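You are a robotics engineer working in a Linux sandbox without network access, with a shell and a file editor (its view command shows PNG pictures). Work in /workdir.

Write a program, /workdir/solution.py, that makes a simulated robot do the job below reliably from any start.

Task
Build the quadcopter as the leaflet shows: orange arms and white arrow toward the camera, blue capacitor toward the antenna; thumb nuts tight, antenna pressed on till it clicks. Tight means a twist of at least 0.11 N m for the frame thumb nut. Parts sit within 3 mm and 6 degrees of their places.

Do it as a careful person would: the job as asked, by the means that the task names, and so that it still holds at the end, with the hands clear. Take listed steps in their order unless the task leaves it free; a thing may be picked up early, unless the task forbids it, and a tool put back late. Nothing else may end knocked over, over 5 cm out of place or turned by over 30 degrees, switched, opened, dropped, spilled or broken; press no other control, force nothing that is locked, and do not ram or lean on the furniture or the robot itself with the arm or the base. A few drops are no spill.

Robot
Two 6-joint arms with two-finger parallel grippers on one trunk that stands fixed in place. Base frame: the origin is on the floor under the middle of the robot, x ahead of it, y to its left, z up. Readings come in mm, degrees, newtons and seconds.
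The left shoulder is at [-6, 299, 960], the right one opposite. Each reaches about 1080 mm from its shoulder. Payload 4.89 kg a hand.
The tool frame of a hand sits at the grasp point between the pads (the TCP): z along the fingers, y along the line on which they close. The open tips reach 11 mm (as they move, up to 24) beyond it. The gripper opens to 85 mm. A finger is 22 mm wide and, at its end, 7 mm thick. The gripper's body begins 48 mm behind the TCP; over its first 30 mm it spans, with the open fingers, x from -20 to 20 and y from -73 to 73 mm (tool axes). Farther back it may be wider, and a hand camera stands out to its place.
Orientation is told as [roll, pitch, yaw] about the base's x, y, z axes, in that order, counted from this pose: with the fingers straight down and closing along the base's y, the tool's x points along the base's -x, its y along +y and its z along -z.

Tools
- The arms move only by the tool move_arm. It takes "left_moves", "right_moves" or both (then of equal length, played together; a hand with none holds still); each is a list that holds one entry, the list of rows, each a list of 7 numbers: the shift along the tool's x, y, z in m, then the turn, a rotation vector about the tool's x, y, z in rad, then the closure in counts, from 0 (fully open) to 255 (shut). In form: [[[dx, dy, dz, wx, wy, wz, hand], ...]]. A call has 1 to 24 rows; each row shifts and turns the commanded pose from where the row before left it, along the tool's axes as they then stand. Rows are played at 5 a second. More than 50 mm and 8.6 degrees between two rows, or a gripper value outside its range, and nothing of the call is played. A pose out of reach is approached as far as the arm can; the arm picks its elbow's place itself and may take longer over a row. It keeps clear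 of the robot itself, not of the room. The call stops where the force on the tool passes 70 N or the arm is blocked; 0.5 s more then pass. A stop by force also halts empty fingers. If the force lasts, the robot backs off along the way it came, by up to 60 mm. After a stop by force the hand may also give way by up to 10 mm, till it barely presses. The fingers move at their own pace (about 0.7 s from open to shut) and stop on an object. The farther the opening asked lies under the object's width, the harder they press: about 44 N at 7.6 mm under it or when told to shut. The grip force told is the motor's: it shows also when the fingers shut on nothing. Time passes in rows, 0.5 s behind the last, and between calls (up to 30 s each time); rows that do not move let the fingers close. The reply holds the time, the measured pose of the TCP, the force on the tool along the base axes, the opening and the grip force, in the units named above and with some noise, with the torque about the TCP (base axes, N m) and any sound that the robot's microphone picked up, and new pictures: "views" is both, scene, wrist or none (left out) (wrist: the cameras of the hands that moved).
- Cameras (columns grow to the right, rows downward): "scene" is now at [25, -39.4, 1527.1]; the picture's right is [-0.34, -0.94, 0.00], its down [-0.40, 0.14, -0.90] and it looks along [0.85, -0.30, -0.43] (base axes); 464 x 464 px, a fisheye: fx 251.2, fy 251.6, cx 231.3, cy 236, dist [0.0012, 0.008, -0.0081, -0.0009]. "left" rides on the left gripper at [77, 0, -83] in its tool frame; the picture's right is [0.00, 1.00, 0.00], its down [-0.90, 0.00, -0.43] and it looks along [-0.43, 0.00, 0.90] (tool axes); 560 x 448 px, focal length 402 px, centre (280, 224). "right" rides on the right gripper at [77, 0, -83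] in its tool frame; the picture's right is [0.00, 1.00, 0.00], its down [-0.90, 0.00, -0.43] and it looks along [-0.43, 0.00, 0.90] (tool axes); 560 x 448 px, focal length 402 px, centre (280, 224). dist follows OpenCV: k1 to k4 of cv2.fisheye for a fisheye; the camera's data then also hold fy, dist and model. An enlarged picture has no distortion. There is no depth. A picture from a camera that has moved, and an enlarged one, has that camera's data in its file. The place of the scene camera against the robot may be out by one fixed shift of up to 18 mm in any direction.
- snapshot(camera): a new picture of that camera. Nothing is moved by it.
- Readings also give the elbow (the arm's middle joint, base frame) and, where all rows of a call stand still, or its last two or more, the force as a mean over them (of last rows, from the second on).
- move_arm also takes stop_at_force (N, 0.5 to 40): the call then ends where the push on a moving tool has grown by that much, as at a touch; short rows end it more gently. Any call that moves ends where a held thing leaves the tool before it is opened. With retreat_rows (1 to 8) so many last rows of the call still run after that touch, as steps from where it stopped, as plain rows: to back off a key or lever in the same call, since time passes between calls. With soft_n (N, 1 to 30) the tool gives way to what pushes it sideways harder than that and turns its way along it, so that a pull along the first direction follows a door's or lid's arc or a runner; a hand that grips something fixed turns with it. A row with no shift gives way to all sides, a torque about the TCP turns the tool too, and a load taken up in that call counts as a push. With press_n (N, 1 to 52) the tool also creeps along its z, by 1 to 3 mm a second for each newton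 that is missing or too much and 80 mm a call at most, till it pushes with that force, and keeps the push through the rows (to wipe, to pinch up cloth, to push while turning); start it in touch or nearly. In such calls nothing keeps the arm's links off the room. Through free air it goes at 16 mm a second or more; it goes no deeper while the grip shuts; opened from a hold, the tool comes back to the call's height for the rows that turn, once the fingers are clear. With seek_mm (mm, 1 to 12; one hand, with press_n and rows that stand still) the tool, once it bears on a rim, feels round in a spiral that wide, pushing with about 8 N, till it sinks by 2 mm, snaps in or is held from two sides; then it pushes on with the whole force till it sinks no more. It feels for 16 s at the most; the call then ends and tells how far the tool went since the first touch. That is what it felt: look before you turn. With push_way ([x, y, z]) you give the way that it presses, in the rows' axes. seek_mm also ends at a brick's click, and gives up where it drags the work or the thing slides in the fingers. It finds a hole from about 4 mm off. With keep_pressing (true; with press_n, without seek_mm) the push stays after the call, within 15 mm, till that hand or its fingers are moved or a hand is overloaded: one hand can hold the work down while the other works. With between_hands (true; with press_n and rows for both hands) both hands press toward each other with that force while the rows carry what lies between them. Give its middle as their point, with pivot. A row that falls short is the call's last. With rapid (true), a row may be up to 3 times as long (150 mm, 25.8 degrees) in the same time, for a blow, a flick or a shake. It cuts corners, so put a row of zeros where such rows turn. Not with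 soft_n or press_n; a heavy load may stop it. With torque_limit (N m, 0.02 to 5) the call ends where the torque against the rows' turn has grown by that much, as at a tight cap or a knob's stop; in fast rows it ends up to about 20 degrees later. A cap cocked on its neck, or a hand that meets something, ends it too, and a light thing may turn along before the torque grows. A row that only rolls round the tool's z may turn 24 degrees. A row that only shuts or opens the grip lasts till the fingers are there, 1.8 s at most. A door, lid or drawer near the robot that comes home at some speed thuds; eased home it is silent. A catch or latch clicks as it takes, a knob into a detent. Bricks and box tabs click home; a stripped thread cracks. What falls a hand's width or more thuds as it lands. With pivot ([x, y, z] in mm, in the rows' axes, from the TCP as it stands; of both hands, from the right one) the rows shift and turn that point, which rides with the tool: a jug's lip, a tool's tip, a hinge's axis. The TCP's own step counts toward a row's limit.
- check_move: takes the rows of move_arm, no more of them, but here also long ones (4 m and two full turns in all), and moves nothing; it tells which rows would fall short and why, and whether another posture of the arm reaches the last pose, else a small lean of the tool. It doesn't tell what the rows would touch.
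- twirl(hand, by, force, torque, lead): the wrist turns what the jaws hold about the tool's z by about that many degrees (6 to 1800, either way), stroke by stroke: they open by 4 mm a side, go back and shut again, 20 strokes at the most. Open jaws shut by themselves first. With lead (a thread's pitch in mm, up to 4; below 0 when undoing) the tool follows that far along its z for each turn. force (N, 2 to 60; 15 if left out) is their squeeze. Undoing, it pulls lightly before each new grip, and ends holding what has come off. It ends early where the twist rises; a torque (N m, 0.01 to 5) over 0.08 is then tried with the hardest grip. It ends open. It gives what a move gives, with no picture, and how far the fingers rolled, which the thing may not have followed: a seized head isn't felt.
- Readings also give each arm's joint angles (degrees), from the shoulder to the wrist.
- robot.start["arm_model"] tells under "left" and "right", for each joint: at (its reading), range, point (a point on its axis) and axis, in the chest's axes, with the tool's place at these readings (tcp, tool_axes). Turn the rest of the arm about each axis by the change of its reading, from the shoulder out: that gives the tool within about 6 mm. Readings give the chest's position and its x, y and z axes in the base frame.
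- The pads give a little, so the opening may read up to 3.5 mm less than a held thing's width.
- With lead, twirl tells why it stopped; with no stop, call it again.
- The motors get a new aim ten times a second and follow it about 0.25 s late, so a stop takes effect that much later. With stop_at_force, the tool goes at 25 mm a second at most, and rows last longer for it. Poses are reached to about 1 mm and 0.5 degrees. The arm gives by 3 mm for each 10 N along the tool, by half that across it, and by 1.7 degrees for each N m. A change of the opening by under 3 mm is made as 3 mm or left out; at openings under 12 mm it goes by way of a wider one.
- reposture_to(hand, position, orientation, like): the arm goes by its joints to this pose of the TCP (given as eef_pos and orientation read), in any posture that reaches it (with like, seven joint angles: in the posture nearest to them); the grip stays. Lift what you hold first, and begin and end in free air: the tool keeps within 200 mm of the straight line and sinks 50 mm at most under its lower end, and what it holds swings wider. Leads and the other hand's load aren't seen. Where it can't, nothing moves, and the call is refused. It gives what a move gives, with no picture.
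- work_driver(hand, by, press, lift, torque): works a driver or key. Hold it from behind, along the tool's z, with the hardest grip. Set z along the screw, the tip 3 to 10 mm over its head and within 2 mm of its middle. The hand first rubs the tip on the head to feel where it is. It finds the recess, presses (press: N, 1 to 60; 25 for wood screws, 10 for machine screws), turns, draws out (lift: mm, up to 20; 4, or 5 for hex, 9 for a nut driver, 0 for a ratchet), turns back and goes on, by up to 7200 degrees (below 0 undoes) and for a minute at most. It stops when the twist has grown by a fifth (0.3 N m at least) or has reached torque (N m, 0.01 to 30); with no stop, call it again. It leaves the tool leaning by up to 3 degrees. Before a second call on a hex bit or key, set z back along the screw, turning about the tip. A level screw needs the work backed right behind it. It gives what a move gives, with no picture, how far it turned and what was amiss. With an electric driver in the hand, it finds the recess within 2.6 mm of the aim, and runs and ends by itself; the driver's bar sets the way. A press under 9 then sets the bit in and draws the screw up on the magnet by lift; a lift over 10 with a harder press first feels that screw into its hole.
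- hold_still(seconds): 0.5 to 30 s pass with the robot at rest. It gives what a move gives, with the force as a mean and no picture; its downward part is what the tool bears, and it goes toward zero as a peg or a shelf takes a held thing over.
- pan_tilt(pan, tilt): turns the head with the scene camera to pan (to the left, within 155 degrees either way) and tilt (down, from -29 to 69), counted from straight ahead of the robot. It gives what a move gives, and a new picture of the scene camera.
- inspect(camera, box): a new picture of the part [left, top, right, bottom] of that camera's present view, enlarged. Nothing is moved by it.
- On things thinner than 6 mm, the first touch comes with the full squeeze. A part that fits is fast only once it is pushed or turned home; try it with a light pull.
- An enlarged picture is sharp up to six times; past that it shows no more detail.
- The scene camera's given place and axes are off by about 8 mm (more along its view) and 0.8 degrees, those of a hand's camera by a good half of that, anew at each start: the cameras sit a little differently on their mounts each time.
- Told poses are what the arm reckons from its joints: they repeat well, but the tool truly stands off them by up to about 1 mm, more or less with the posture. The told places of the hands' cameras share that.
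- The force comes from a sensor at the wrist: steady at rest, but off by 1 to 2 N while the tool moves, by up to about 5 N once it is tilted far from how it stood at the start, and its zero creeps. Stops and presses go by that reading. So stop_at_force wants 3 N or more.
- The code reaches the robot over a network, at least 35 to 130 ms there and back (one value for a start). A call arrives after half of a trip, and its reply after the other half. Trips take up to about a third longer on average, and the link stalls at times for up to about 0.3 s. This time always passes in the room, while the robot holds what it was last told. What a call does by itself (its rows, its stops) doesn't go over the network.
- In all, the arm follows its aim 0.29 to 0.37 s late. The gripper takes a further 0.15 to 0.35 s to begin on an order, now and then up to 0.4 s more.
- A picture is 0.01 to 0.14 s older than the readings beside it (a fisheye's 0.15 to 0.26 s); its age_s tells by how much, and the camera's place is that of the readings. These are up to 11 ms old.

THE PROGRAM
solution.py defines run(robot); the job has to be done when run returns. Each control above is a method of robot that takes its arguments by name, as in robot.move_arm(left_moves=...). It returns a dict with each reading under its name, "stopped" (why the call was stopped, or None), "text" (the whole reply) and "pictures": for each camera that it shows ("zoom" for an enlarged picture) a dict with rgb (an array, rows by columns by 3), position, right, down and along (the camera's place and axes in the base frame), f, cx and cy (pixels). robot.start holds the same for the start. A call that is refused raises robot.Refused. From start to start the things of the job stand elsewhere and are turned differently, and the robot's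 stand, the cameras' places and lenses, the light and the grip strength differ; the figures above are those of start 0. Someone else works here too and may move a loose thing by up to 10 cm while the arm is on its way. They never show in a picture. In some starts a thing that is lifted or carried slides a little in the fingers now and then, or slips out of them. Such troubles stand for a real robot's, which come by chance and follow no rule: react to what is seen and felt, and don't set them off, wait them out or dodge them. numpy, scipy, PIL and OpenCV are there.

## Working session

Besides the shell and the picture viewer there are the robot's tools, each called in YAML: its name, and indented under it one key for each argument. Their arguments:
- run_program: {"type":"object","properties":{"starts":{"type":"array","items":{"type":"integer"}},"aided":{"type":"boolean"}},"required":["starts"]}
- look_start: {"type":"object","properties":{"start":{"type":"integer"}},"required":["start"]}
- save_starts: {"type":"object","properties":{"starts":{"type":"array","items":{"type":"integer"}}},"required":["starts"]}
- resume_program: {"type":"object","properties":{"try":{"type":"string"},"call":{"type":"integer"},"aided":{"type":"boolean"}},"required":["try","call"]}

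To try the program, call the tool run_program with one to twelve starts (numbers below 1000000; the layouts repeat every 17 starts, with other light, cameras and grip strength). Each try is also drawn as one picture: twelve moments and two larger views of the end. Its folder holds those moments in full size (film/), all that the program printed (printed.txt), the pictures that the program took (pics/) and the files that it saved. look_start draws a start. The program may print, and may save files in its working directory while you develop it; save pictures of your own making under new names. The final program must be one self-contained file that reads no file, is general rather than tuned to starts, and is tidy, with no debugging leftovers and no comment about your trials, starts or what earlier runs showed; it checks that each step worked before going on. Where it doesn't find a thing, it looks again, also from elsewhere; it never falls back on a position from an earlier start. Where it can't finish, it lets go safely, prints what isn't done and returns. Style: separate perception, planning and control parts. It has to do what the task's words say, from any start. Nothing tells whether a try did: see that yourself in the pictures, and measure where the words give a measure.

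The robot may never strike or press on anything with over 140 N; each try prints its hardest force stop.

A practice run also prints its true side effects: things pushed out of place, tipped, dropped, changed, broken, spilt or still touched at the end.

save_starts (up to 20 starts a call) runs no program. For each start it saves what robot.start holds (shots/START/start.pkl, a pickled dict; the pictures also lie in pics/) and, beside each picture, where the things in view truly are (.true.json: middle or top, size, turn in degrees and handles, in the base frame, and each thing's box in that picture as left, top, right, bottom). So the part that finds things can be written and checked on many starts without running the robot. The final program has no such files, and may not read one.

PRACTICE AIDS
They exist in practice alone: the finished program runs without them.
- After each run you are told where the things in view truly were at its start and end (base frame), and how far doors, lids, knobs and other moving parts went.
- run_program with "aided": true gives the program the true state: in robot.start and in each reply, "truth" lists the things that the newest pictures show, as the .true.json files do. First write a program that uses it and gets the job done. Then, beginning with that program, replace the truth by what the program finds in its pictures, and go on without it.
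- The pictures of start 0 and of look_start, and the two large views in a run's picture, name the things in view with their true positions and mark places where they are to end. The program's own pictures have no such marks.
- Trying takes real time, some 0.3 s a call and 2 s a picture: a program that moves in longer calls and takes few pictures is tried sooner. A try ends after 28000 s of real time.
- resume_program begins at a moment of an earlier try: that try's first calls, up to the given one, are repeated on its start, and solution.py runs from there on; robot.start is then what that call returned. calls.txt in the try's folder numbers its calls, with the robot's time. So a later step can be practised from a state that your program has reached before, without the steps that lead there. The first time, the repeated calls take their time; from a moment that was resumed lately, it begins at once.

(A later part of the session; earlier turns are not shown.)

```bash
cd /workdir && cat src/g_control.py src/h_looking.py
```

```text
# ======================================================================================================
# Control
# ======================================================================================================

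MAX_ROWS = 24
SHUT = 255
STILL = np.eye(4)


@dataclass
class Load:
    """A part in a hand."""
    part: Part
    grip: Grip
    in_hand: np.ndarray     # the part's pose in the tool frame

    def tool_for(self, part_pose):
        return part_pose @ inverse(self.in_hand)


class Hand:
    """One arm with its gripper and its camera."""

    def __init__(self, robot, side):
        self.robot, self.side = robot, side
        chest = pose(robot.start["chest position"], np.array(robot.start["chest axes"]).T)
        self.kinematics = Kinematics(robot.start["arm_model"][side], chest)
        self.eye = Eye()
        self.offset = np.zeros(3)   # of the tool as the camera's data tell it, from the tool's own reading
        self.load = None
        self.mishaps = []           # tool poses at which a move has gone wrong
        self.closure = 0
        self.read(robot.start)
        self.aim = self.pose

    def read(self, reply):
        rotation = Rotation.from_euler("xyz", reply[f"{self.side}_orientation"], degrees=True).as_matrix()
        self.pose = pose(self.offset + reply[f"{self.side}_eef_pos"], rotation) @ FINGERS_DOWN
        self.opening = reply[f"{self.side}_gripper_width"]
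        self.force = np.array(reply[f"{self.side}_force"])
        self.twist = reply[f"{self.side}_wrist_torque"][2]
        self.roll = reply[f"{self.side}_joint angles"][-1]
        self.heard = reply.get("heard") or ""
        return reply

    # ---- Moving ----

    def row(self, step):
        return [*map(float, step[:3, 3] / 1000), *map(float, to_vector(step)), self.closure]

    def rows_rolling_to(self, roll):
        count = int(abs(roll - self.roll) / 23.5) + 1
        return [self.row(turn("z", (roll - self.roll) / count))] * count

    def play(self, rows, **options):
        """Plays the rows; tells why they were cut short, or None."""
        for first in range(0, len(rows), MAX_ROWS):
            moves = {f"{self.side}_moves": [rows[first:first + MAX_ROWS]]}
            reply = self.read(self.robot.move_arm(**moves, **options))
            if reply["stopped"]:
                self.aim = self.pose
                return reply["stopped"]
        return None

    def follow(self, waypoints, stride=45.0, pause=0, **options):
        """Moves through the poses in rows no longer than stride; tells why it stopped, or None."""
        rows, previous = [], self.aim
        for waypoint in waypoints:
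            count = int(max(distance(previous, waypoint) / stride, angle_between(previous, waypoint) / 8)) + 1
            poses = [blend(previous, waypoint, k / count) for k in range(count + 1)]
            rows += [self.row(inverse(a) @ b) for a, b in zip(poses, poses[1:])]
            previous = waypoint
        self.aim = previous
        return self.play(rows + [self.row(STILL)] * pause, **options)

    def on_target(self):
        return distance(self.aim, self.pose) < 4 and angle_between(self.aim, self.pose) < 2

    def move(self, waypoints, stride=45.0):
        """Moves through free air and comes to rest. The next move makes up for most of what this one missed."""
        stopped = self.follow(waypoints, stride, pause=2)
        if not stopped and not self.on_target():
            self.wait()
        if not stopped and not self.on_target():
            self.aim = self.pose
            stopped = self.follow(waypoints[-1:], stride, pause=2)
        if stopped or not self.on_target():
            self.aim = self.pose
            raise Trouble(f"the {self.side} arm did not get there ({stopped or 'out of reach'})")
        self.aim = blend(self.aim, self.pose, 0.6)

    def line_up(self, goal, point, tolerance=0.45):
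        """Comes down to the goal again and again, till this point of the tool stands right above its place.
        The joints stick too much for small sideways steps."""
        for attempt in range(6):
            self.move([raised(goal, 2), goal])
            miss = (place(self.pose, point) - place(goal, point))[:2]
            if np.linalg.norm(miss) < tolerance:
                break
        log("   lined up", attempt, miss.round(2))  #dev

    def feel(self, goal, stride, force):
        """Moves toward the goal till something is touched; tells whether something was."""
        stopped = self.follow([goal], stride, stop_at_force=force)
        self.check_load()
        return stopped is not None

    def wait(self, seconds=0.5):
        self.read(self.robot.hold_still(seconds=seconds))

    # ---- Gripping ----

    def aim_fingers(self, opening):
        self.closure = int(np.clip(round(SHUT * (1 - opening / FULLY_OPEN)), 0, SHUT))

    def set_opening(self, opening):
        self.aim_fingers(opening)
        self.play([self.row(STILL)])

    def grips(self, width):
        """Whether the fingers have stopped on something about this wide."""
        return self.closure == SHUT and abs(self.opening - width) < 3.5

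    def check_load(self):
        if self.load and not self.grips(self.load.grip.width):
            raise Trouble(f"the {self.load.part.kind.name} has left the fingers")

    def note_load(self):
        """Takes over a new measurement of the held part."""
        self.load.in_hand = inverse(self.pose) @ self.load.part.pose

    def skin(self):
        """Points on the hand and on what it holds, in the tool frame."""
        if not self.load:
            return swept_hand()
        return np.vstack([*hand_skin(self.load.grip.width, 0), place(self.load.in_hand, self.load.part.kind.rough_skin)])

    # ---- Taking pictures ----

    def view_from(self, picture):
        """Makes a view of the picture, and brings the tool's pose in line with the camera's told place."""
        view = View(picture, self.eye, None)
        gap = view.told[:3, 3] - (self.pose @ CAMERA_MOUNT)[:3, 3]
        self.offset, self.pose, self.aim = self.offset + gap, shift(*gap) @ self.pose, shift(*gap) @ self.aim
        view.hand = Body(Shape(hand_pieces(self.opening)[:4]), self.pose)
        if self.load:
            self.load.part.pose = self.pose @ self.load.in_hand
        view.call, view.opening = self.robot.n, self.opening  #dev
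        return view

    def wide_view(self):
        return self.view_from(self.robot.snapshot(camera=self.side)["pictures"][self.side])

    def close_view(self, points=(), border=20):
        """An enlarged picture of the part of the camera's view that holds these points and the load."""
        held = place(self.pose @ self.load.in_hand, self.load.part.kind.vertices) if self.load else []
        local = place(inverse(self.pose @ CAMERA_MOUNT @ self.eye.error), [*points, *held])
        pixels = np.clip(PICTURE / 2 + FOCAL * local[:, :2] / np.maximum(local[:, 2:], 1), 0, PICTURE)
        low, high = pixels.min(0) - border, pixels.max(0) + border
        size = PICTURE * np.clip(((high - low) / PICTURE).max(), 0.2, 1.0)
        corner = np.clip((low + high - size) / 2, 0, PICTURE - size)
        window = [int(round(value)) for value in (*corner, *(corner + size))]
        return self.view_from(self.robot.inspect(camera=self.side, box=window)["pictures"]["zoom"])


PARKED = {"left": shift(500, 420, 1020) @ FINGERS_DOWN, "right": shift(500, -520, 1020) @ FINGERS_DOWN}


class Arms:
    """Both hands, which take turns over the bench."""

    def __init__(self, robot, bench):
        self.bench = bench
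        self.hands = self.left, self.right = Hand(robot, "left"), Hand(robot, "right")

    def relief(self):
        return Relief(self.bench.bodies())

    def cross(self, hand, goal, relief):
        lowest, stride = (TABLE_Z + 35, 20) if hand.load else (TABLE_Z + 88, 45)
        hand.move(crossing(hand.kinematics, relief, hand.aim, goal, hand.skin(), lowest), stride)
        hand.check_load()

    def park(self, hand, relief):
        if distance(hand.pose, PARKED[hand.side]) > 10:
            self.cross(hand, PARKED[hand.side], relief)

    def travel(self, hand, goal, aside=0.0):
        """Brings the hand to a clear pose at or over the goal, with the other hand out of the way."""
        relief = self.relief()
        self.park(self.left if hand is self.right else self.right, relief)
        self.cross(hand, vantage(hand.kinematics, relief, goal, hand.skin(), aside), relief)


SWEEP = {"left": [(730, 210), (940, 210), (940, 10), (730, 10)],
         "right": [(730, -220), (940, -220), (940, -440), (730, -440), (730, -660), (940, -660)]}
SWEEP_YAWS = (0, 50, -50)
STUDY_YAWS = (65, 0, -65)
CALIBRATION_VIEWS = [(230, 0, 25), (220, 25, 20), (200, 60, 25), (200, 105, 20), (350, 20, 5), (300, -25, 40),
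                     (185, -60, 25), (200, -105, 20)]     # span, yaw, tilt


class Scout:
    """Takes the hands' cameras to where they see what is needed."""

    def __init__(self, arms):
        self.arms, self.bench = arms, arms.bench
        self.yaws = itertools.cycle(SWEEP_YAWS)

    def aim_camera(self, hand, target, span, yaw, tilt):
        """Tells whether the hand could get to such a view of the target."""
        tool = viewpoint(hand.kinematics, self.arms.relief(), np.asarray(target, float), span, yaw, tilt)
        if tool is not None:
            self.arms.travel(hand, tool)
        return tool is not None

    def sweep(self):
        """Views of the whole bench, each time from another direction."""
        yaw, views = next(self.yaws), []
        for hand in self.arms.hands:
            hand.set_opening(FULLY_OPEN)
            for spot in SWEEP[hand.side]:
                if any(self.aim_camera(hand, (*spot, TABLE_Z), 410, angle, 10) for angle in (yaw, 0)):
                    views.append(hand.wide_view())
        return views

    def survey(self):
        """Maps the bench and calibrates both cameras."""
        views = self.sweep()
        for hand in self.arms.hands:
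            hand.eye.gains = colour_gains([view.raw for view in views if view.eye is hand.eye])
        self.bench.map_out(views)
        self.bench.review(views, (*MOTOR_ARMS, BOTTOM_PLATE))
        plates, motor_arms = self.bench.of_kind(BOTTOM_PLATE), self.bench.of_kind(*MOTOR_ARMS)
        if not plates or not motor_arms:
            raise Trouble("the bottom plate and the motor arms are not all in sight")
        middle = np.mean([part.centre for part in motor_arms], axis=0) - (40, 0, 0)
        self.calibrate(self.arms.right, plates[0])
        self.calibrate(self.arms.left, min(motor_arms, key=lambda part: np.linalg.norm(part.centre - middle)))
        self.bench.map_out(views)
        self.bench.review(views)
        self.bench.search_missing(views)
        return True

    def calibrate(self, hand, part):
        """Learns how the camera sits on its mount, by looking at a part from all round."""
        hand.eye.error, views, support = np.eye(4), [], 0.0
        for span, yaw, tilt in CALIBRATION_VIEWS:
            if self.aim_camera(hand, part.centre, span, yaw, tilt):
                views.append(hand.close_view(part.vertices(), 30))
                support = self.bench.calibrate(part, views)
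        show("cal", views, [part])  #dev
        if len(views) < 5 or support < 0.65:
            raise Trouble(f"the {hand.side} camera could not be calibrated")

    def study(self, spot):
        """Looks closely at a place from three sides."""
        views = []
        for hand in sorted(self.arms.hands, key=lambda hand: np.linalg.norm((hand.kinematics.base - spot)[:2])):
            hand.set_opening(FULLY_OPEN)
            views += [hand.wide_view() for yaw in STUDY_YAWS
                      if self.aim_camera(hand, (*spot[:2], TABLE_Z + 15), 260, yaw, 20)]
            if len(views) > 1:
                return self.bench.scrutinise(views)

    def look_for(self, kind, spot=None):
        """Looks at the spot, then at the whole bench and at the drone, till no part of this kind is missing."""
        if spot is not None:
            self.study(spot)
        if self.bench.missing()[kind]:
            self.bench.scrutinise(self.sweep())
        if self.bench.missing()[kind] and self.bench.fitted:
            self.study(self.bench.drone().centre)

    def find(self, kind):
        """Makes sure that a loose part of this kind is known."""
        for _ in SWEEP_YAWS:
            if not self.bench.of_kind(kind):
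                self.look_for(kind)
        if not self.bench.of_kind(kind):
            raise Impasse(f"no {kind.name} is to be seen")

    def examine(self, hand, part, grip):
        """Measures a part and its neighbours from over the grip; tells whether the part lay as expected."""
        bench, expected = self.bench, part.pose
        self.arms.travel(hand, raised(part.pose @ grip.tool, LIFT), aside=50)
        hand.set_opening(FULLY_OPEN)
        wide = hand.wide_view()
        bench.review([wide])
        if part not in bench.loose:
            if bench.missing()[part.kind]:
                self.look_for(part.kind, part.centre)
            return False
        if distance(part.pose, expected) > 15 or angle_between(part.pose, expected) > 15:
            return False
        views = [hand.close_view(part.vertices(), 40)]
        self.arms.travel(hand, raised(part.pose @ grip.tool, 55))
        views.append(hand.close_view(part.vertices(), 30))
        for other in bench.loose:
            if other is not part and part.near(other, 50):
                fit = bench.measure(other, [wide, views[-1]])
                other.pose = fit.pose if fit.support > GOOD_FIT and fit.length > 40 else other.pose
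        fit = bench.identify(part, views)
        log("examined", part.kind.name, fmt(fit.pose), fit.support, fit.length)  #dev
        show("take", views, [part.at(fit.pose)], bench.bodies(but=[part]))  #dev
        if fit.support < FAIR_FIT:
            bench.loose.remove(part)
            raise Trouble(f"the {part.kind.name} does not look as it should")
        part.pose = part.kind.turned_like(fit.pose, expected)
        return True

    def inspect_drone(self):
        """The fitted parts that two views from opposite sides do not show in their places."""
        hand, views = self.arms.right, []
        hand.set_opening(FULLY_OPEN)
        for yaw in (70, -70):
            if self.aim_camera(hand, self.bench.drone().centre, 300, yaw, 30):
                views.append(hand.wide_view())
                self.bench.measure_drone(views[-1])
        return self.bench.out_of_place(views)
```

```bash
cd /workdir && cat src/i_handling.py src/j_job.py
```

```text
NUDGES = (0, 0, 1, -1, 2, -2)   # along the tool's x, the way in which a single view is least sure
THREAD_PITCH = 0.7
NUT_START = 5.2                 # a nut that stops no higher than this over its seat has met the thread
TIGHT, TIGHT_ENOUGH = 0.19, 0.14    # N m
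DRAG_FORCE = 5.0
GIVE = 0.3                      # mm for each newton that the arm pushes with


class Handler:
    """Picks parts up, sets them down and fits them."""

    def __init__(self, arms, scout):
        self.arms, self.scout, self.bench = arms, scout, arms.bench

    def take(self, transfer):
        """Picks the part up, if it lies as the plan needs it; tells whether it did."""
        hand, grip, part = transfer.hand, transfer.grip, transfer.part
        part.pose = transfer.start
        if not self.scout.examine(hand, part, grip):
            return False
        tool, relief = part.pose @ grip.tool, Relief(self.bench.bodies(but=[part]))
        if np.isinf(tool_costs(hand.kinematics, relief, tool[None], grip.width, transfer.play)[0]):
            return False

        def backed_off(length):
            """The grip's pose, moved up in the plane of the pads."""
            return shift(*length * unit(UP - tool[2, 1] * tool[:3, 1])) @ tool

        if np.linalg.norm((backed_off(55) - hand.aim)[:2, 3]) > 2 or angle_between(tool, hand.aim) > 3:
            self.arms.travel(hand, backed_off(55))
        hand.set_opening(grip.width + 2 * transfer.play)
        if not hand.feel(backed_off(2 * bool(grip.plunge)), 5, 4) and grip.plunge:
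            hand.feel(backed_off(-grip.plunge), 1, 3)
        log(" down", fmte(inverse(tool) @ hand.pose), hand.force)  #dev
        if hand.pose[2, 3] - tool[2, 3] > 2.5:
            raise Trouble(f"the fingers met something beside the {part.kind.name}")
        hand.set_opening(0)
        log(" shut", hand.opening, fmte(inverse(tool) @ hand.pose), hand.force)  #dev
        if not hand.grips(grip.width):
            hand.set_opening(max(hand.opening, grip.width) + 2 * RELEASE_PLAY)
            raise Trouble(f"the fingers did not close on the {part.kind.name}")
        hand.load = Load(part, grip, inverse(hand.pose) @ part.pose)
        hand.load.in_hand[1, 3] = inverse(grip.tool)[1, 3]
        self.bench.loose.remove(part)
        self.bench.held.append(part)
        DEV['robot'].lifting(hand)  #dev
        hand.move([raised(hand.aim, 30)], 15)
        self.measure_load(hand, hand.close_view())
        return True

    def measure_load(self, hand, view):
        hand.check_load()
        self.bench.measure_held(hand.load.part, view)
        hand.note_load()

    def measure_drone_and_load(self, hand, view):
        if not self.bench.measure_drone(view):
            raise Trouble("the drone is not where it was")
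        self.measure_load(hand, view)

    def let_go(self, hand):
        """Opens the fingers and lifts them off."""
        load, hand.load = hand.load, None
        load.part.pose = hand.pose @ load.in_hand
        self.bench.held.remove(load.part)
        self.bench.loose.append(load.part)
        hand.set_opening(load.grip.width + 2 * RELEASE_PLAY)
        hand.move([raised(hand.aim, 45)], 12)

    def lower_and_let_go(self, hand, tool):
        DEV['drop'] = None  #dev
        touched = hand.feel(raised(tool, 3 + hand.load.grip.plunge), 4, 3) or hand.feel(raised(tool, -5), 1, 3)
        log(" set", touched, fmte(inverse(tool) @ hand.pose), hand.force)  #dev
        self.let_go(hand)

    def set_down(self, hand, goal):
        """Sets the held part down at the goal, once a look has shown that the place is still free."""
        part = hand.load.part
        self.arms.travel(hand, raised(hand.load.tool_for(goal), 40))
        view = hand.wide_view()
        self.measure_load(hand, view)
        self.bench.review([view])
        points = place(goal, part.kind.rough_skin)
        if Relief(self.bench.loose).height(points, 3).max() > TABLE_Z + 1:
            raise Trouble(f"something lies where the {part.kind.name} was to go")
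        hand.move([raised(hand.load.tool_for(goal), hand.aim[2, 3] - hand.load.tool_for(goal)[2, 3])])
        self.lower_and_let_go(hand, hand.load.tool_for(goal))

    def drag(self, move):
        """Draws a part along with the fingertips, and looks where it has got to."""
        hand, part = move.hand, move.part
        hand.set_opening(0)
        self.arms.travel(hand, raised(move.tool, 30))
        if hand.feel(raised(move.tool, 4), 4, 3) or hand.feel(raised(move.tool, -5), 1, 3):
            hand.follow([raised(hand.aim, -DRAG_FORCE * GIVE)], pause=1)
            log(" pressed", fmte(inverse(move.tool) @ hand.pose), hand.force)  #dev
            hand.feel(shift(*move.way) @ hand.aim, 3, 15)
            log(" dragged", (hand.pose - move.tool)[:3, 3], hand.force)  #dev
        hand.mishaps.append(move.tool)
        hand.move([raised(hand.aim, 45)], 12)
        self.bench.loose.remove(part)
        self.scout.look_for(part.kind, part.centre + move.way / 2)

    def empty(self, hand):
        """Sets down what the hand still holds, and forgets a part that it has lost."""
        load = hand.load
        if load:
            hand.wait()
        if load and hand.opening < 2:
            hand.load = None
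            self.bench.held.remove(load.part)
        elif load:
            load.grip = replace(load.grip, width=hand.opening)
            goal = Planner(self.bench, load.part).resting_place(hand, load.grip)
            if goal is None:
                raise Impasse(f"there is no room to set the {load.part.kind.name} down")
            self.arms.travel(hand, raised(goal @ load.grip.tool, 25))
            self.lower_and_let_go(hand, goal @ load.grip.tool)

    def insert(self, hand, seat):
        """Slides the held part down over its pins; tells how high over its seat it has come to rest."""
        bench, load = self.bench, hand.load
        kind = load.part.kind

        def tool_at(level):
            return raised(load.tool_for(levelled(bench.site) @ seat), level)

        above = max(kind.slide + 4, STUD_TOP + 8 - seat[2, 3]) + 25
        self.arms.travel(hand, tool_at(above), aside=65)
        self.measure_drone_and_load(hand, hand.close_view(place(bench.site, BOTTOM_PLATE.vertices)))
        self.arms.travel(hand, tool_at(above))
        if hand.feel(tool_at(kind.slide + 6), 5, 5):
            raise Trouble(f"the {kind.name} met something on the way to its pins")
        height = kind.slide
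        for attempt, nudge in enumerate(NUDGES):
            hand.move([tool_at(height + 3)])
            view = hand.close_view(place(bench.site @ seat, kind.vertices), 50)
            if attempt:
                self.measure_drone_and_load(hand, view)
            bench.measure_together(load.part, view)
            hand.note_load()
            sideways = nudge * unit(hand.pose[:3, 0] * (1, 1, 0))
            hand.line_up(shift(*sideways) @ tool_at(height + 1.5), load.in_hand[:3, 3])
            DEV['drop'] = None  #dev
            for level, stride in ((height - 3, 1), (2.5, 3), (-5, 1)):
                touched = level < height and hand.feel(shift(*sideways) @ tool_at(level), stride, 5 + attempt)
                if touched:
                    break
            height = hand.pose[2, 3] - tool_at(0)[2, 3]
            log(" insert", kind.name, attempt, touched, "at", height, fmte(inverse(bench.site @ seat) @ hand.pose @ load.in_hand), hand.force)  #dev
            if height < (NUT_START if kind is NUT else 2.2):
                return height
        if height < kind.slide - 3:
            return height
        raise Trouble(f"the {kind.name} does not go onto its pins")

    def regrip(self, hand, level, roll):
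        """Lets go of a nut, rolls back, and grips it again with the TCP at this height."""
        rows = [hand.row(shift(z=-1.5))]
        hand.aim_fingers(25)
        hand.play(rows + [hand.row(STILL)] + hand.rows_rolling_to(roll) + [hand.row(STILL)])
        idle_twist = hand.twist
        rows = [hand.row(shift(z=hand.pose[2, 3] - level)), hand.row(STILL)]
        hand.aim_fingers(0)
        hand.play(rows + [hand.row(STILL)])
        hand.aim = hand.pose
        hand.check_load()
        return idle_twist

    def screw_down(self, hand, seat, height):
        """Runs the held nut down its stud stroke by stroke, then tightens it in small steps. The hand presses
        down while it turns, so that the drone does not turn along."""
        level = TABLE_Z + seat[2, 3] + 4 + fingertip(hand.opening)
        turned, stops = 0.0, 0
        for _ in range(14):
            start = hand.roll
            stopped = hand.play([hand.row(shift(z=2.2))] + hand.rows_rolling_to(165), torque_limit=0.09)
            turned, stops = turned + hand.roll - start, stops + 1 if stopped else 0
            log("  stroke", round(turned), (stopped or "")[:70], hand.pose[2, 3] - level, hand.force, hand.twist, hand.opening)  #dev
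            if stops and turned > 1800 or stops > 1:
                break
            self.regrip(hand, level + max(height - turned / 360 * THREAD_PITCH, 0), -165)
        for _ in range(3):
            idle_twist, twists = self.regrip(hand, level, min(hand.roll, 0)), [0.0]
            hand.play([hand.row(shift(z=3.5)), hand.row(STILL)])
            while np.mean(twists[-2:]) < TIGHT and len(twists) < 20:
                hand.play([hand.row(turn("z", 3))] * 2)
                twists.append(hand.twist - idle_twist)
            log("  tighten", np.round(twists, 2), idle_twist, hand.pose[2, 3] - level, hand.force, hand.opening)  #dev
            hand.play([hand.row(shift(z=-2))])
            hand.aim = hand.pose
            if np.mean(sorted(twists)[-3:]) >= TIGHT_ENOUGH:
                return True
        self.let_go(hand)
        raise Impasse("a thumb nut does not come tight")

    def press_home(self, hand):
        """Presses the held antenna straight down, a little harder each time; tells whether it has clicked."""
        idle, clicked = hand.force[2], False
        while not clicked and hand.force[2] - idle < 32 and distance(hand.aim, hand.pose) < 14:
            hand.follow([raised(hand.aim, -1.5)], 0.8, pause=1)
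            clicked = bool(hand.heard)
            log("  press", hand.heard, hand.pose[2, 3], hand.force)  #dev
        hand.follow([raised(hand.aim, max(hand.force[2] - idle, 0) * GIVE)], 2)
        return clicked

    def fit(self, hand, seat):
        """Fits the held part, lets go of it and checks that it is home."""
        part = hand.load.part
        height = self.insert(hand, seat)
        if part.kind is NUT:
            home = self.screw_down(hand, seat, height)
            self.let_go(hand)
        elif part.kind is ANTENNA:
            home = self.press_home(hand)
            self.let_go(hand)
        else:
            self.let_go(hand)
            points = [*place(self.bench.site @ seat, part.kind.vertices), *place(self.bench.site, at_height(STUDS, 0))]
            home = self.bench.is_seated(part, seat, hand.close_view(points, 50))
        if not home:
            self.bench.loose.remove(part)
            raise Trouble(f"the {part.kind.name} has not gone home")
        self.bench.add_to_drone(part, seat)


# ======================================================================================================
# The job
# ======================================================================================================

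class Job:
    """Takes the leaflet's steps in their order, and tries again where one goes wrong."""

    def __init__(self, robot):
        self.refused = robot.Refused
        self.bench = Bench()
        self.arms = Arms(robot, self.bench)
        self.scout = Scout(self.arms)
        self.handler = Handler(self.arms, self.scout)
        self.move = None    # the one under way
        DEV['job'] = self  #dev

    def build(self):
        self.persist(self.scout.survey, attempts=4)
        dump(self, 'survey')  #dev
        self.persist(self.place_bottom_plate)
        for kind, seat in LEAFLET_STEPS:
            log("=== step", len(self.bench.fitted), kind.name); dump(self, len(self.bench.fitted)); DEV['troubles'] = DEV['drops'] = 0  #dev
            self.persist(self.advance, kind, seat)
        self.persist(self.inspect)

    def persist(self, step, *arguments, attempts=20):
        """Repeats a step till it tells that it is done, and puts things straight after each trouble."""
        troubled = False
        for _ in range(attempts):
            try:
                if troubled:
                    self.recover()
                    troubled = False
                if step(*arguments):
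                    return
            except (Trouble, self.refused) as trouble:
                print(f"Trying again: {trouble}.")
                log("TROUBLE", trouble)  #dev
                DEV['troubles'] = DEV.get('troubles', 0) + 1  #dev
                if DEV['troubles'] > DEV.get('limit', 6): raise Impasse("dev limit")  #dev
                if not troubled:
                    self.note_mishap()
                troubled = True
        raise Impasse("too many tries")

    def recover(self):
        """Empties the hand that was at work, and looks at how things lie where the trouble arose."""
        if self.move:
            hand, part = self.move.hand, self.move.part
            spot = hand.pose[:3, 3]
            self.handler.empty(hand)
            self.arms.travel(hand, hand.pose)
            self.scout.look_for(part.kind, spot)
            self.move = None

    def note_mishap(self):
        """Has the planner shun the pose at which the move has failed, unless the part has merely slipped."""
        move = self.move
        if isinstance(move, Drag):
            move.hand.mishaps.append(move.tool)
        elif move and (not move.hand.load or move.hand.grips(move.grip.width)):
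            move.hand.mishaps.append((move.goal if move.hand.load else move.start) @ move.grip.tool)

    def carry_out(self, move):
        """Tells whether the move has fitted its part."""
        self.move, site, fitted = move, self.bench.site, len(self.bench.fitted)
        dump(self, 'c%d' % DEV['robot'].n)  #dev
        log("plan", move.part.kind.name, move.hand.side, move.cost, fmt(move.part.pose), *(("DRAG", fmt(move.tool), move.way.round()) if isinstance(move, Drag) else (move.final, fmt(move.goal), "grip", move.grip.width, fmte(inverse(FINGERS_DOWN) @ move.grip.tool), move.play)))  #dev
        if isinstance(move, Drag):
            self.handler.drag(move)
        elif self.handler.take(move):
            if move.final:
                self.handler.fit(move.hand, inverse(site) @ move.goal)
            else:
                self.handler.set_down(move.hand, move.goal)
        self.move = None
        return len(self.bench.fitted) > fitted

    def place_bottom_plate(self):
        """Brings the bottom plate to where the drone has room, unless it lies there already."""
        bench, hand = self.bench, self.arms.right
        self.scout.find(BOTTOM_PLATE)
        plate = bench.of_kind(BOTTOM_PLATE)[-1]
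        for bench.site in building_sites(bench, plate, hand.kinematics)[:20]:
            if np.allclose(bench.site, plate.pose):
                bench.add_to_drone(plate, np.eye(4))
                return True
            move = (clearing(bench, self.arms.hands, on_site(bench))
                    or Planner(bench, plate).direct(hand, bench.site, BOTTOM_PLATE.grips))
            if move:
                return self.carry_out(move)
        raise Impasse("the bottom plate cannot be brought to a free place")

    def advance(self, kind, seat):
        """Makes one move toward a step of the leaflet; tells whether the step is done."""
        bench = self.bench
        self.scout.find(kind)
        for part in bench.of_kind(kind):
            if kind not in (NUT, ANTENNA) and kind.alike(part.pose, bench.site @ seat, 2, 3):   # fallen into place
                log("fell into place")  #dev
                bench.add_to_drone(part, seat)
                return True
        move = next_move(bench, self.arms.right, self.arms.left, kind, seat)
        if move:
            return self.carry_out(move)
        spot = bench.of_kind(kind)[0].centre
        dump(self, 'noway%d' % DEV['robot'].n)  #dev
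        bench.forget(kind)
        self.scout.look_for(kind, spot)
        raise Trouble(f"there is no way to grip the {kind.name}")

    def inspect(self):
        for part in self.scout.inspect_drone():
            print(f"Not seen in its place: {part.kind.name}.")
        return True

    def withdraw(self):
        """Sets down what is still held and takes both hands away."""
        for hand, _ in itertools.product(self.arms.hands, range(3)):
            try:
                self.handler.empty(hand)
                self.arms.park(hand, self.arms.relief())
            except (Trouble, Impasse, self.refused) as trouble:
                print(f"While withdrawing: {trouble}.")


def run(robot):
    robot = Spy(robot)  #dev
    job = Job(robot)
    try:
        job.build()
        print("The quadcopter is built.")
    except Impasse as impasse:
        steps = [BOTTOM_PLATE] + [kind for kind, _ in LEAFLET_STEPS]
        print(f"Stopped: {impasse}. Not fitted:", ", ".join(kind.name for kind in steps[len(job.bench.fitted):]))
    job.withdraw()
```

```bash
cd /workdir && cat src/d_bench.py
```

```text
@dataclass(eq=False)
class Part(Body):
    """A part of the kit. Its seat is its pose on the bottom plate, once it has been fitted."""
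    seat: np.ndarray = None

    @property
    def kind(self):
        return self.shape

    def at(self, new_pose):
        return Part(self.shape, new_pose)

    def near(self, other, margin=0.0):
        """Whether its middle lies within the span of the other part."""
        return np.linalg.norm(self.centre - other.centre) < other.kind.radius + margin


MOTOR_ARMS = (ORANGE_ARM, TEAL_ARM)
GOOD_FIT, FAIR_FIT, ROUGH_FIT = 0.75, 0.5, 0.35     # supports


class Bench:
    """What is known of the things on the bench."""

    def __init__(self):
        self.outline = None     # of the mat, as lines that have it on their negative side
        self.fixtures = []      # the trays and the leaflet
        self.loose = []
        self.held = []
        self.fitted = []
        self.site = None        # the pose of the drone's bottom plate
        self.drone_shape = None

    def drone(self):
        return Body(self.drone_shape, self.site)

    def bodies(self, but=()):
        return ([self.drone()] if self.fitted else []) + [b for b in self.fixtures + self.loose if b not in but]

    def of_kind(self, *kinds):
        return [part for part in self.loose if part.kind in kinds]

    def count(self):
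        return Counter(part.kind for part in self.loose + self.held + self.fitted)

    def missing(self):
        return KIT - self.count()

    def forget(self, kind):
        """Drops the loose parts of this kind and their neighbours, so that they are looked for afresh."""
        parts = self.of_kind(kind)
        self.loose = [other for other in self.loose if not any(part.near(other, 40) for part in parts)]

    def add_to_drone(self, part, seat):
        """From now on the part is seen as one with the bottom plate. Arms have too much play to steer by."""
        pieces = self.drone_shape.pieces if self.fitted else []
        self.drone_shape = Shape(pieces + [piece.moved(seat, part.kind not in MOTOR_ARMS) for piece in part.pieces])
        self.loose.remove(part)
        self.fitted.append(part)
        part.seat = seat

    def floor(self, points):
        """The height of the mat, or of a tray's floor, under the points."""
        heights = np.full(np.shape(points)[:-1], TABLE_Z)
        for tray in (body for body in self.fixtures if body.shape is not LEAFLET):
            local = (np.asarray(points)[..., :2] - tray.pose[:2, 3]) @ tray.pose[:2, :2]
            heights = np.where((np.abs(local) < tray.shape.high[:2]).all(-1), TABLE_Z + TRAY_FLOOR, heights)
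        return heights

    # ---- Finding things by their colours ----

    def map_out(self, views):
        """Starts afresh from views of the whole bench, with the mat, the trays and the leaflet."""
        mosaic = Mosaic(views)
        trays = [mosaic.tray(ARM_TRAY, 1), mosaic.tray(PLATE_TRAY, -1)]
        self.outline, self.fixtures, self.loose = mosaic.outline(), [*trays, mosaic.leaflet(trays)], []
        for tray in trays:
            fit = fit_body(tray, views, belief((4, 4, 0.1), (0.05, 0.05, 2)), (6, 3, 1.5))
            log("   tray", fmt(tray.pose), fmt(fit.pose), fit.support)  #dev
            tray.pose = fit.pose

    def sight(self, view):
        """A sight of the view in which the leaflet and the things in the hands are left out."""
        sight = Sight(view, self.outline)
        for body in self.held + [body for body in self.fixtures if body.shape is LEAFLET]:
            sight.blank_out(body)
        return sight

    def locate(self, sight, kind, pixel):
        """Matches for a part of this kind that shows its key colour at about this pixel: one for each way in which
        it may rest, the best first."""
        found = []
        for rest in kind.rests:
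            key = place(rest, kind.key.centre)
            floor = self.floor(sight.view.on_plane(pixel, TABLE_Z + key[2])) + kind.perch
            spot = shift(*sight.view.on_plane(pixel, floor + key[2]))
            span = 360 // len(kind.turns) if lean(rest) % 180 < 45 else 360
            step = 12 if span > 90 else 0
            poses = [spot @ turn("z", angle) @ shift(*-key) @ rest for angle in range(0, span, step or span)]
            found.append(sight.best_match(kind, poses, np.clip(kind.key.radius, 8, 45), step))
        return sorted(found, key=lambda match: -match.merit * (1 if lean(match.pose) > 45 else 1.25))

    def discover(self, sights, kinds, known):
        """Finds parts of these kinds in what is not yet explained, the clearest first, as far as the kit has them."""
        found, tried = [], {}
        while True:
            wanted = KIT - Counter(part.kind for part in known + found)
            options = {}
            for sight, kind in itertools.product(sights, (kind for kind in kinds if wanted[kind])):
                for patch in sight.patches(kind):
                    if (sight, kind, patch) not in tried:
                        tried[sight, kind, patch] = self.locate(sight, kind, np.array(patch))[0]
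                        m = tried[sight, kind, patch]  #dev
                        log("   cand", sights.index(sight), kind.name, fmt(m.pose), "g", m.gain, "a", m.agreement, "b", m.bare, "k", m.key, "s", m.in_sight, m.merit) if DEV.get('v') else 0  #dev
                    if tried[sight, kind, patch].convincing:
                        options[sight, kind, patch] = tried[sight, kind, patch]
            if not options:
                return found
            sight, kind, _ = best = max(options, key=lambda option: options[option].merit)
            part = Part(kind, options[best].pose)
            tried[best] = sight.match(part)
            if tried[best].merit > 0.9 * options[best].merit and tried[best].convincing:
                found.append(part)
                for other in (other for other in sights if other.view.faces(part)):
                    other.claim(part.at(other.match(part, 0 if other is sight else 10).pose))
                tried[best] = Match(part.pose)

    def track_drone(self, sights):
        """Looks for the drone all round its site if it is no longer there."""
        match, sight = max(((sight.match(self.drone(), 5), sight) for sight in sights), key=lambda m: m[0].in_sight)
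        if match.in_sight > 0.5 and not match.present:
            poses = [spun(self.site, self.drone_shape.centre, angle) for angle in range(0, 360, 10)]
            match = sight.best_match(self.drone_shape, poses, 120, 10)
            log("   drone tracked", fmt(self.site), fmt(match.pose), match)  #dev
            if match.in_sight > 0.5 and match.present:
                self.site = match.pose

    def review(self, views, kinds=tuple(KIT)):
        """Brings the loose parts in line with some views: keeps those that they confirm, drops those that are
        gone and adds new ones of these kinds."""
        sights = [self.sight(view) for view in views]
        if self.fitted:
            self.track_drone(sights)
            for sight in sights:
                sight.blank_out(self.drone())
        confirmed, doubtful = self.confirm(sights)
        known = self.fitted + self.held + confirmed
        new = self.discover(sights, [kind for kind in kinds if kind in MOTOR_ARMS], known)
        new += self.discover(sights, [kind for kind in kinds if kind not in MOTOR_ARMS], known + new)
        for part, other in itertools.product(list(new), doubtful):
            if part in new and part.kind is other.kind and part.near(other):
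                new[new.index(part)], other.pose = other, part.kind.turned_like(part.pose, other.pose)
        self.loose = [part for part in self.loose if part not in new] + new
        for part in new:
            fit = self.measure(part, [view for view in views if view.faces(part)])
            log("   new", part.kind.name, fmt(part.pose), fmt(fit.pose), fit.support, fit.length)  #dev
            part.pose = fit.pose if fit.support > ROUGH_FIT else part.pose
            if part not in doubtful and self.is_phantom(part, fit, doubtful):
                log("   one too many")  #dev
                self.loose.remove(part)

    def is_phantom(self, part, fit, doubtful):
        """Whether a newly found part is more likely a patch of colour on something else."""
        if self.count()[part.kind] > KIT[part.kind]:
            return fit.support < GOOD_FIT or fit.length < 25 or any(part.near(other) for other in doubtful)
        return fit.length < 20 and any(part.near(other) for other in self.loose if other is not part)

    def confirm(self, sights):
        """Drops the loose parts whose places are bare; gives those that are there and those that are in doubt."""
        confirmed, doubtful = [], []
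        for part in list(self.loose):
            seen = {sight: sight.match(part, 4) for sight in sights if sight.view.faces(part)}
            best = max(seen.values(), key=lambda match: match.in_sight, default=Match(part.pose))
            if best.in_sight > 0.3 and not best.present:
                log("   doubtful", part.kind.name, fmt(part.pose), best.in_sight, best.agreement, best.bare)  #dev
                if best.bare > 0.45 * best.in_sight or self.count()[part.kind] > KIT[part.kind]:
                    self.loose.remove(part)
                else:
                    doubtful.append(part)
                continue
            if best.in_sight > 0.3:
                confirmed.append(part)
            if best.in_sight > 0.8 and distance(best.pose, part.pose) > 2:
                part.pose = best.pose
            for sight, match in seen.items():
                sight.claim(part.at(match.pose))
        return confirmed, doubtful

    # ---- Measuring things by their edges ----

    def resting(self, part):
        """The part as it would rest on the floor under it, and how firmly to believe in that pose."""
        kind = part.kind
        ups = np.array([(rest @ spin)[2, :3] for rest in kind.rests for spin in kind.turns]) @ part.pose[:3, :3].T
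        frame = pose(part.centre, aligning(ups[ups[:, 2].argmax()], UP)) @ shift(*-part.centre) @ part.pose
        foot = place(frame, kind.foot or kind.centre)
        firmness = belief((8, 8, 0.2), (0.1, 2 if kind.foot else 0.1, 5), turn("z", heading(frame)), foot - frame[:3, 3])
        return part.at(raised(frame, self.floor(foot) - place(frame, kind.vertices)[:, 2].min())), firmness

    def measure(self, part, views, guess=None):
        """The fit of a loose part: resting on the floor, unless it fits clearly better in another way."""
        others, body = self.bodies(but=[part]), Part(part.kind, part.pose if guess is None else guess)
        firmness = belief(4, 5, lever=body.centre - body.pose[:3, 3])
        free = fit_body(body, views, firmness, (5, 3, 1.5, 0.8, 0.5), others)
        body, firmness = self.resting(Part(part.kind, free.pose))
        rests = fit_body(body, views, firmness, (2.5, 1.2, 0.6), others)
        log("     measure", part.kind.name, "free", fmt(free.pose), free.support, "rest", fmt(rests.pose), rests.support, rests.length)  #dev
        margin = 0.08 if free.support > GOOD_FIT or part.kind.perch or part.kind.foot else 0.2
        return free if free.support > rests.support + margin else rests

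    def identify(self, part, views):
        """The fit of a part however it may lie: as it is thought to, unless another pose nearby explains the
        edges and the colours clearly better. Without a pose, the part is looked for anywhere."""
        def allowed(frames):
            centres = place_all(frames, kind.centre[None])[:, 0]
            near = part.pose is None or np.linalg.norm((centres - part.centre)[:, :2], axis=1) < kind.radius + 10
            return near & (lowest_points(kind, frames) > self.floor(centres) - 6)

        def merit(fit):
            return fit.support * fit.length * max(sum(clue.scores(kind, fit.pose[None])[0] for clue in clues), 0)

        kind, clues = part.kind, [Clues(self.sight(view), self.bodies(but=[part])) for view in views]
        fits = [] if part.pose is None else [self.measure(part, views)]
        guesses = likely_poses(kind, clues, allowed)
        if kind is NUT and fits:
            guesses.append(fits[0].pose @ shift(*kind.centre) @ UPSIDE_DOWN @ shift(*-kind.centre))
        for guess in guesses:
            if not any(fit.support > GOOD_FIT and kind.alike(guess, fit.pose, 4, 15) for fit in fits):
                fits.append(self.measure(part, views, guess))
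        log("    merits", [round(merit(f) / 1000) for f in fits])  #dev
        return max(fits, key=lambda fit: merit(fit) * (1.1 if fit is fits[0] else 1), default=Fit(None, 0.0, 0.0))

    def scrutinise(self, views):
        """Reviews the views, then makes sure of the parts that are new and searches for those still missing."""
        known = list(self.loose)
        self.review(views)
        for view in views if self.fitted else ():
            if self.sight(view).match(self.drone()).in_sight > 0.7 and self.measure_drone(view):
                break
        for part in [part for part in self.loose if part not in known]:
            self.loose.remove(part)
            self.admit(part, [view for view in views if view.faces(part)])
        self.search_missing(views)

    def search_missing(self, views):
        for kind in self.missing().elements():
            self.admit(Part(kind, None), views)

    def admit(self, part, views):
        """Takes the part in among the loose ones if the views clearly show it, and it is none that is known."""
        fit, kind = self.identify(part, views), part.kind
        taken = [other.pose for other in self.of_kind(kind)] + [self.site @ p.seat for p in self.fitted if p.kind is kind]
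        log("   admit", kind.name, fit.pose is not None and fmt(fit.pose), fit.support, fit.length)  #dev
        if fit.support > FAIR_FIT and fit.length > kind.radius and not any(kind.alike(fit.pose, p, 8, 30) for p in taken):
            part.pose = fit.pose
            self.loose.append(part)
            log("   ADMITTED", truth_of(part)); show("admit", views[:3], [part], self.bodies(but=[part]))  #dev

    def measure_drone(self, view):
        """Measures where the drone stands, taking it to be level; tells whether it was found."""
        for reaches in ((6, 3, 1.5), (2, 1, 0.5)):
            level = shift(*self.site[:2, 3], TABLE_Z) @ turn("z", heading(self.site))
            fit = fit_body(self.drone().at(level), [view], belief((4, 4, 0.15), (0.05, 0.05, 4)), reaches,
                           self.held + self.loose)
            self.site = fit.pose if fit.support > FAIR_FIT else self.site
        log(" drone", fmt(fit.pose), fit.support, fit.length)  #dev
        show("drone", [view], [self.drone().at(fit.pose)], self.held)  #dev
        return fit.support > FAIR_FIT

    def measure_held(self, part, view):
        """Measures a part in the fingers. If it has slid between them, it is looked for in their plane."""
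        tool, others = view.hand.pose, self.bodies()
        tilt = 0.2 if part.kind.round else 1.5
        fit = fit_body(part, [view], belief((0.7, 0.4, 0.4), (0.5, tilt, 0.5), tool), (1.5, 0.8, 0.5), others)
        log(" held", fmte(inverse(tool) @ fit.pose @ inverse(part.pose) @ tool), fit.support, fit.length)  #dev
        if fit.support < GOOD_FIT:
            pads = tool @ shift(z=15)
            firmness = belief((3, 0.4, 3), (0.5, 6, 0.5), tool, pads[:3, 3] - part.pose[:3, 3])
            slides = [pads @ shift(x, 0, z) @ turn("y", angle) @ inverse(pads)
                      for x, z, angle in itertools.product((-4, 0, 4), (0, 4), (-8, 0, 8))]
            slid = max((fit_body(part.at(slide @ part.pose), [view], firmness, (3, 1.5, 0.8, 0.5), others)
                        for slide in slides), key=lambda option: option.support)
            log("   slid?", fmte(inverse(pads) @ slid.pose @ inverse(part.pose) @ pads), slid.support, slid.length)  #dev
            fit = slid if slid.support > fit.support + 0.12 else fit
        show("held", [view], [part.at(fit.pose)], others)  #dev
        if fit.support < FAIR_FIT:
            raise Trouble(f"the {part.kind.name} does not sit in the fingers as it should")
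        part.pose = fit.pose

    def measure_together(self, part, view):
        """Measures the drone and the part above it in one view, so that the camera's errors cancel."""
        beliefs = [belief((0.7, 0.7, 0.15), (0.05, 0.05, 0.5)),
                   belief((0.5, 0.3, 0.3), (0.3, 0.1 if part.kind.round else 0.7, 0.3), view.hand.pose)]
        drone, held = fit_bodies([self.drone(), part], [view], beliefs, (1.5, 0.8, 0.5))
        log(" hover drone", fmte(inverse(self.site) @ drone.pose), drone.support, drone.length, "part", fmte(inverse(view.hand.pose) @ held.pose @ inverse(part.pose) @ view.hand.pose), held.support, held.length)  #dev
        show("hover", [view], [self.drone().at(drone.pose), part.at(held.pose)])  #dev
        self.site, part.pose = drone.pose, held.pose
        return min(drone.support, held.support)

    def is_seated(self, part, seat, view):
        """Whether the view shows the part all the way down on its pins."""
        beliefs = [belief((1, 1, 0.15), (0.05, 0.05, 1)), belief((1, 1, 2), (0.7, 0.7, 1.5), self.site)]
        drone, fit = fit_bodies([self.drone(), part.at(self.site @ seat)], [view], beliefs, (2.5, 1.2, 0.6))
        log(" seated", part.kind.name, fmte(inverse(drone.pose @ seat) @ fit.pose), fit.support, fit.length, "drone", fmt(drone.pose), drone.support, drone.length)  #dev
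        show("seated", [view], [part.at(fit.pose), self.drone().at(drone.pose)])  #dev
        self.site, part.pose = drone.pose if drone.support > FAIR_FIT else self.site, fit.pose
        miss = (fit.pose - self.site @ seat)[:3, 3]
        return fit.support > FAIR_FIT and np.linalg.norm(miss[:2]) < 2 and miss[2] < 2.5

    def out_of_place(self, views):
        """The parts on the outside of the drone that none of the views shows in their places."""
        sights = [self.sight(view) for view in views]
        parts = [part for part in self.fitted if part.kind in (*MOTOR_ARMS, TOP_PLATE, NUT, ANTENNA)]
        log(" final", [(p.kind.name, [round(float(s.match(p.at(self.site @ p.seat), 2).key), 2) for s in sights]) for p in parts])  #dev
        return [part for part in parts
                if not any(sight.match(part.at(self.site @ part.seat), 2).key > 0.4 for sight in sights)]

    def calibrate(self, part, views):
        """Fits the camera's mount so that all views agree on where a part rests. The last view is the new one."""
        match = self.sight(views[-1]).match(part, 20)
        if not match.present or len(views) > 1 and distance(match.pose, part.pose) > 12:
            raise Trouble(f"the {part.kind.name} is not where it was")
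        if len(views) == 1:
            part.pose = match.pose
        body, firmness = self.resting(part)
        fit = fit_bodies([body], views, [firmness], (6, 3, 1.5, 0.7), self.bodies(but=[part]), calibrate=True)[0]
        log("   calibrate", len(views), distance(match.pose, part.pose), fmt(fit.pose), fit.support, fmte(views[0].eye.error))  #dev
        part.pose = fit.pose
        return fit.support
```

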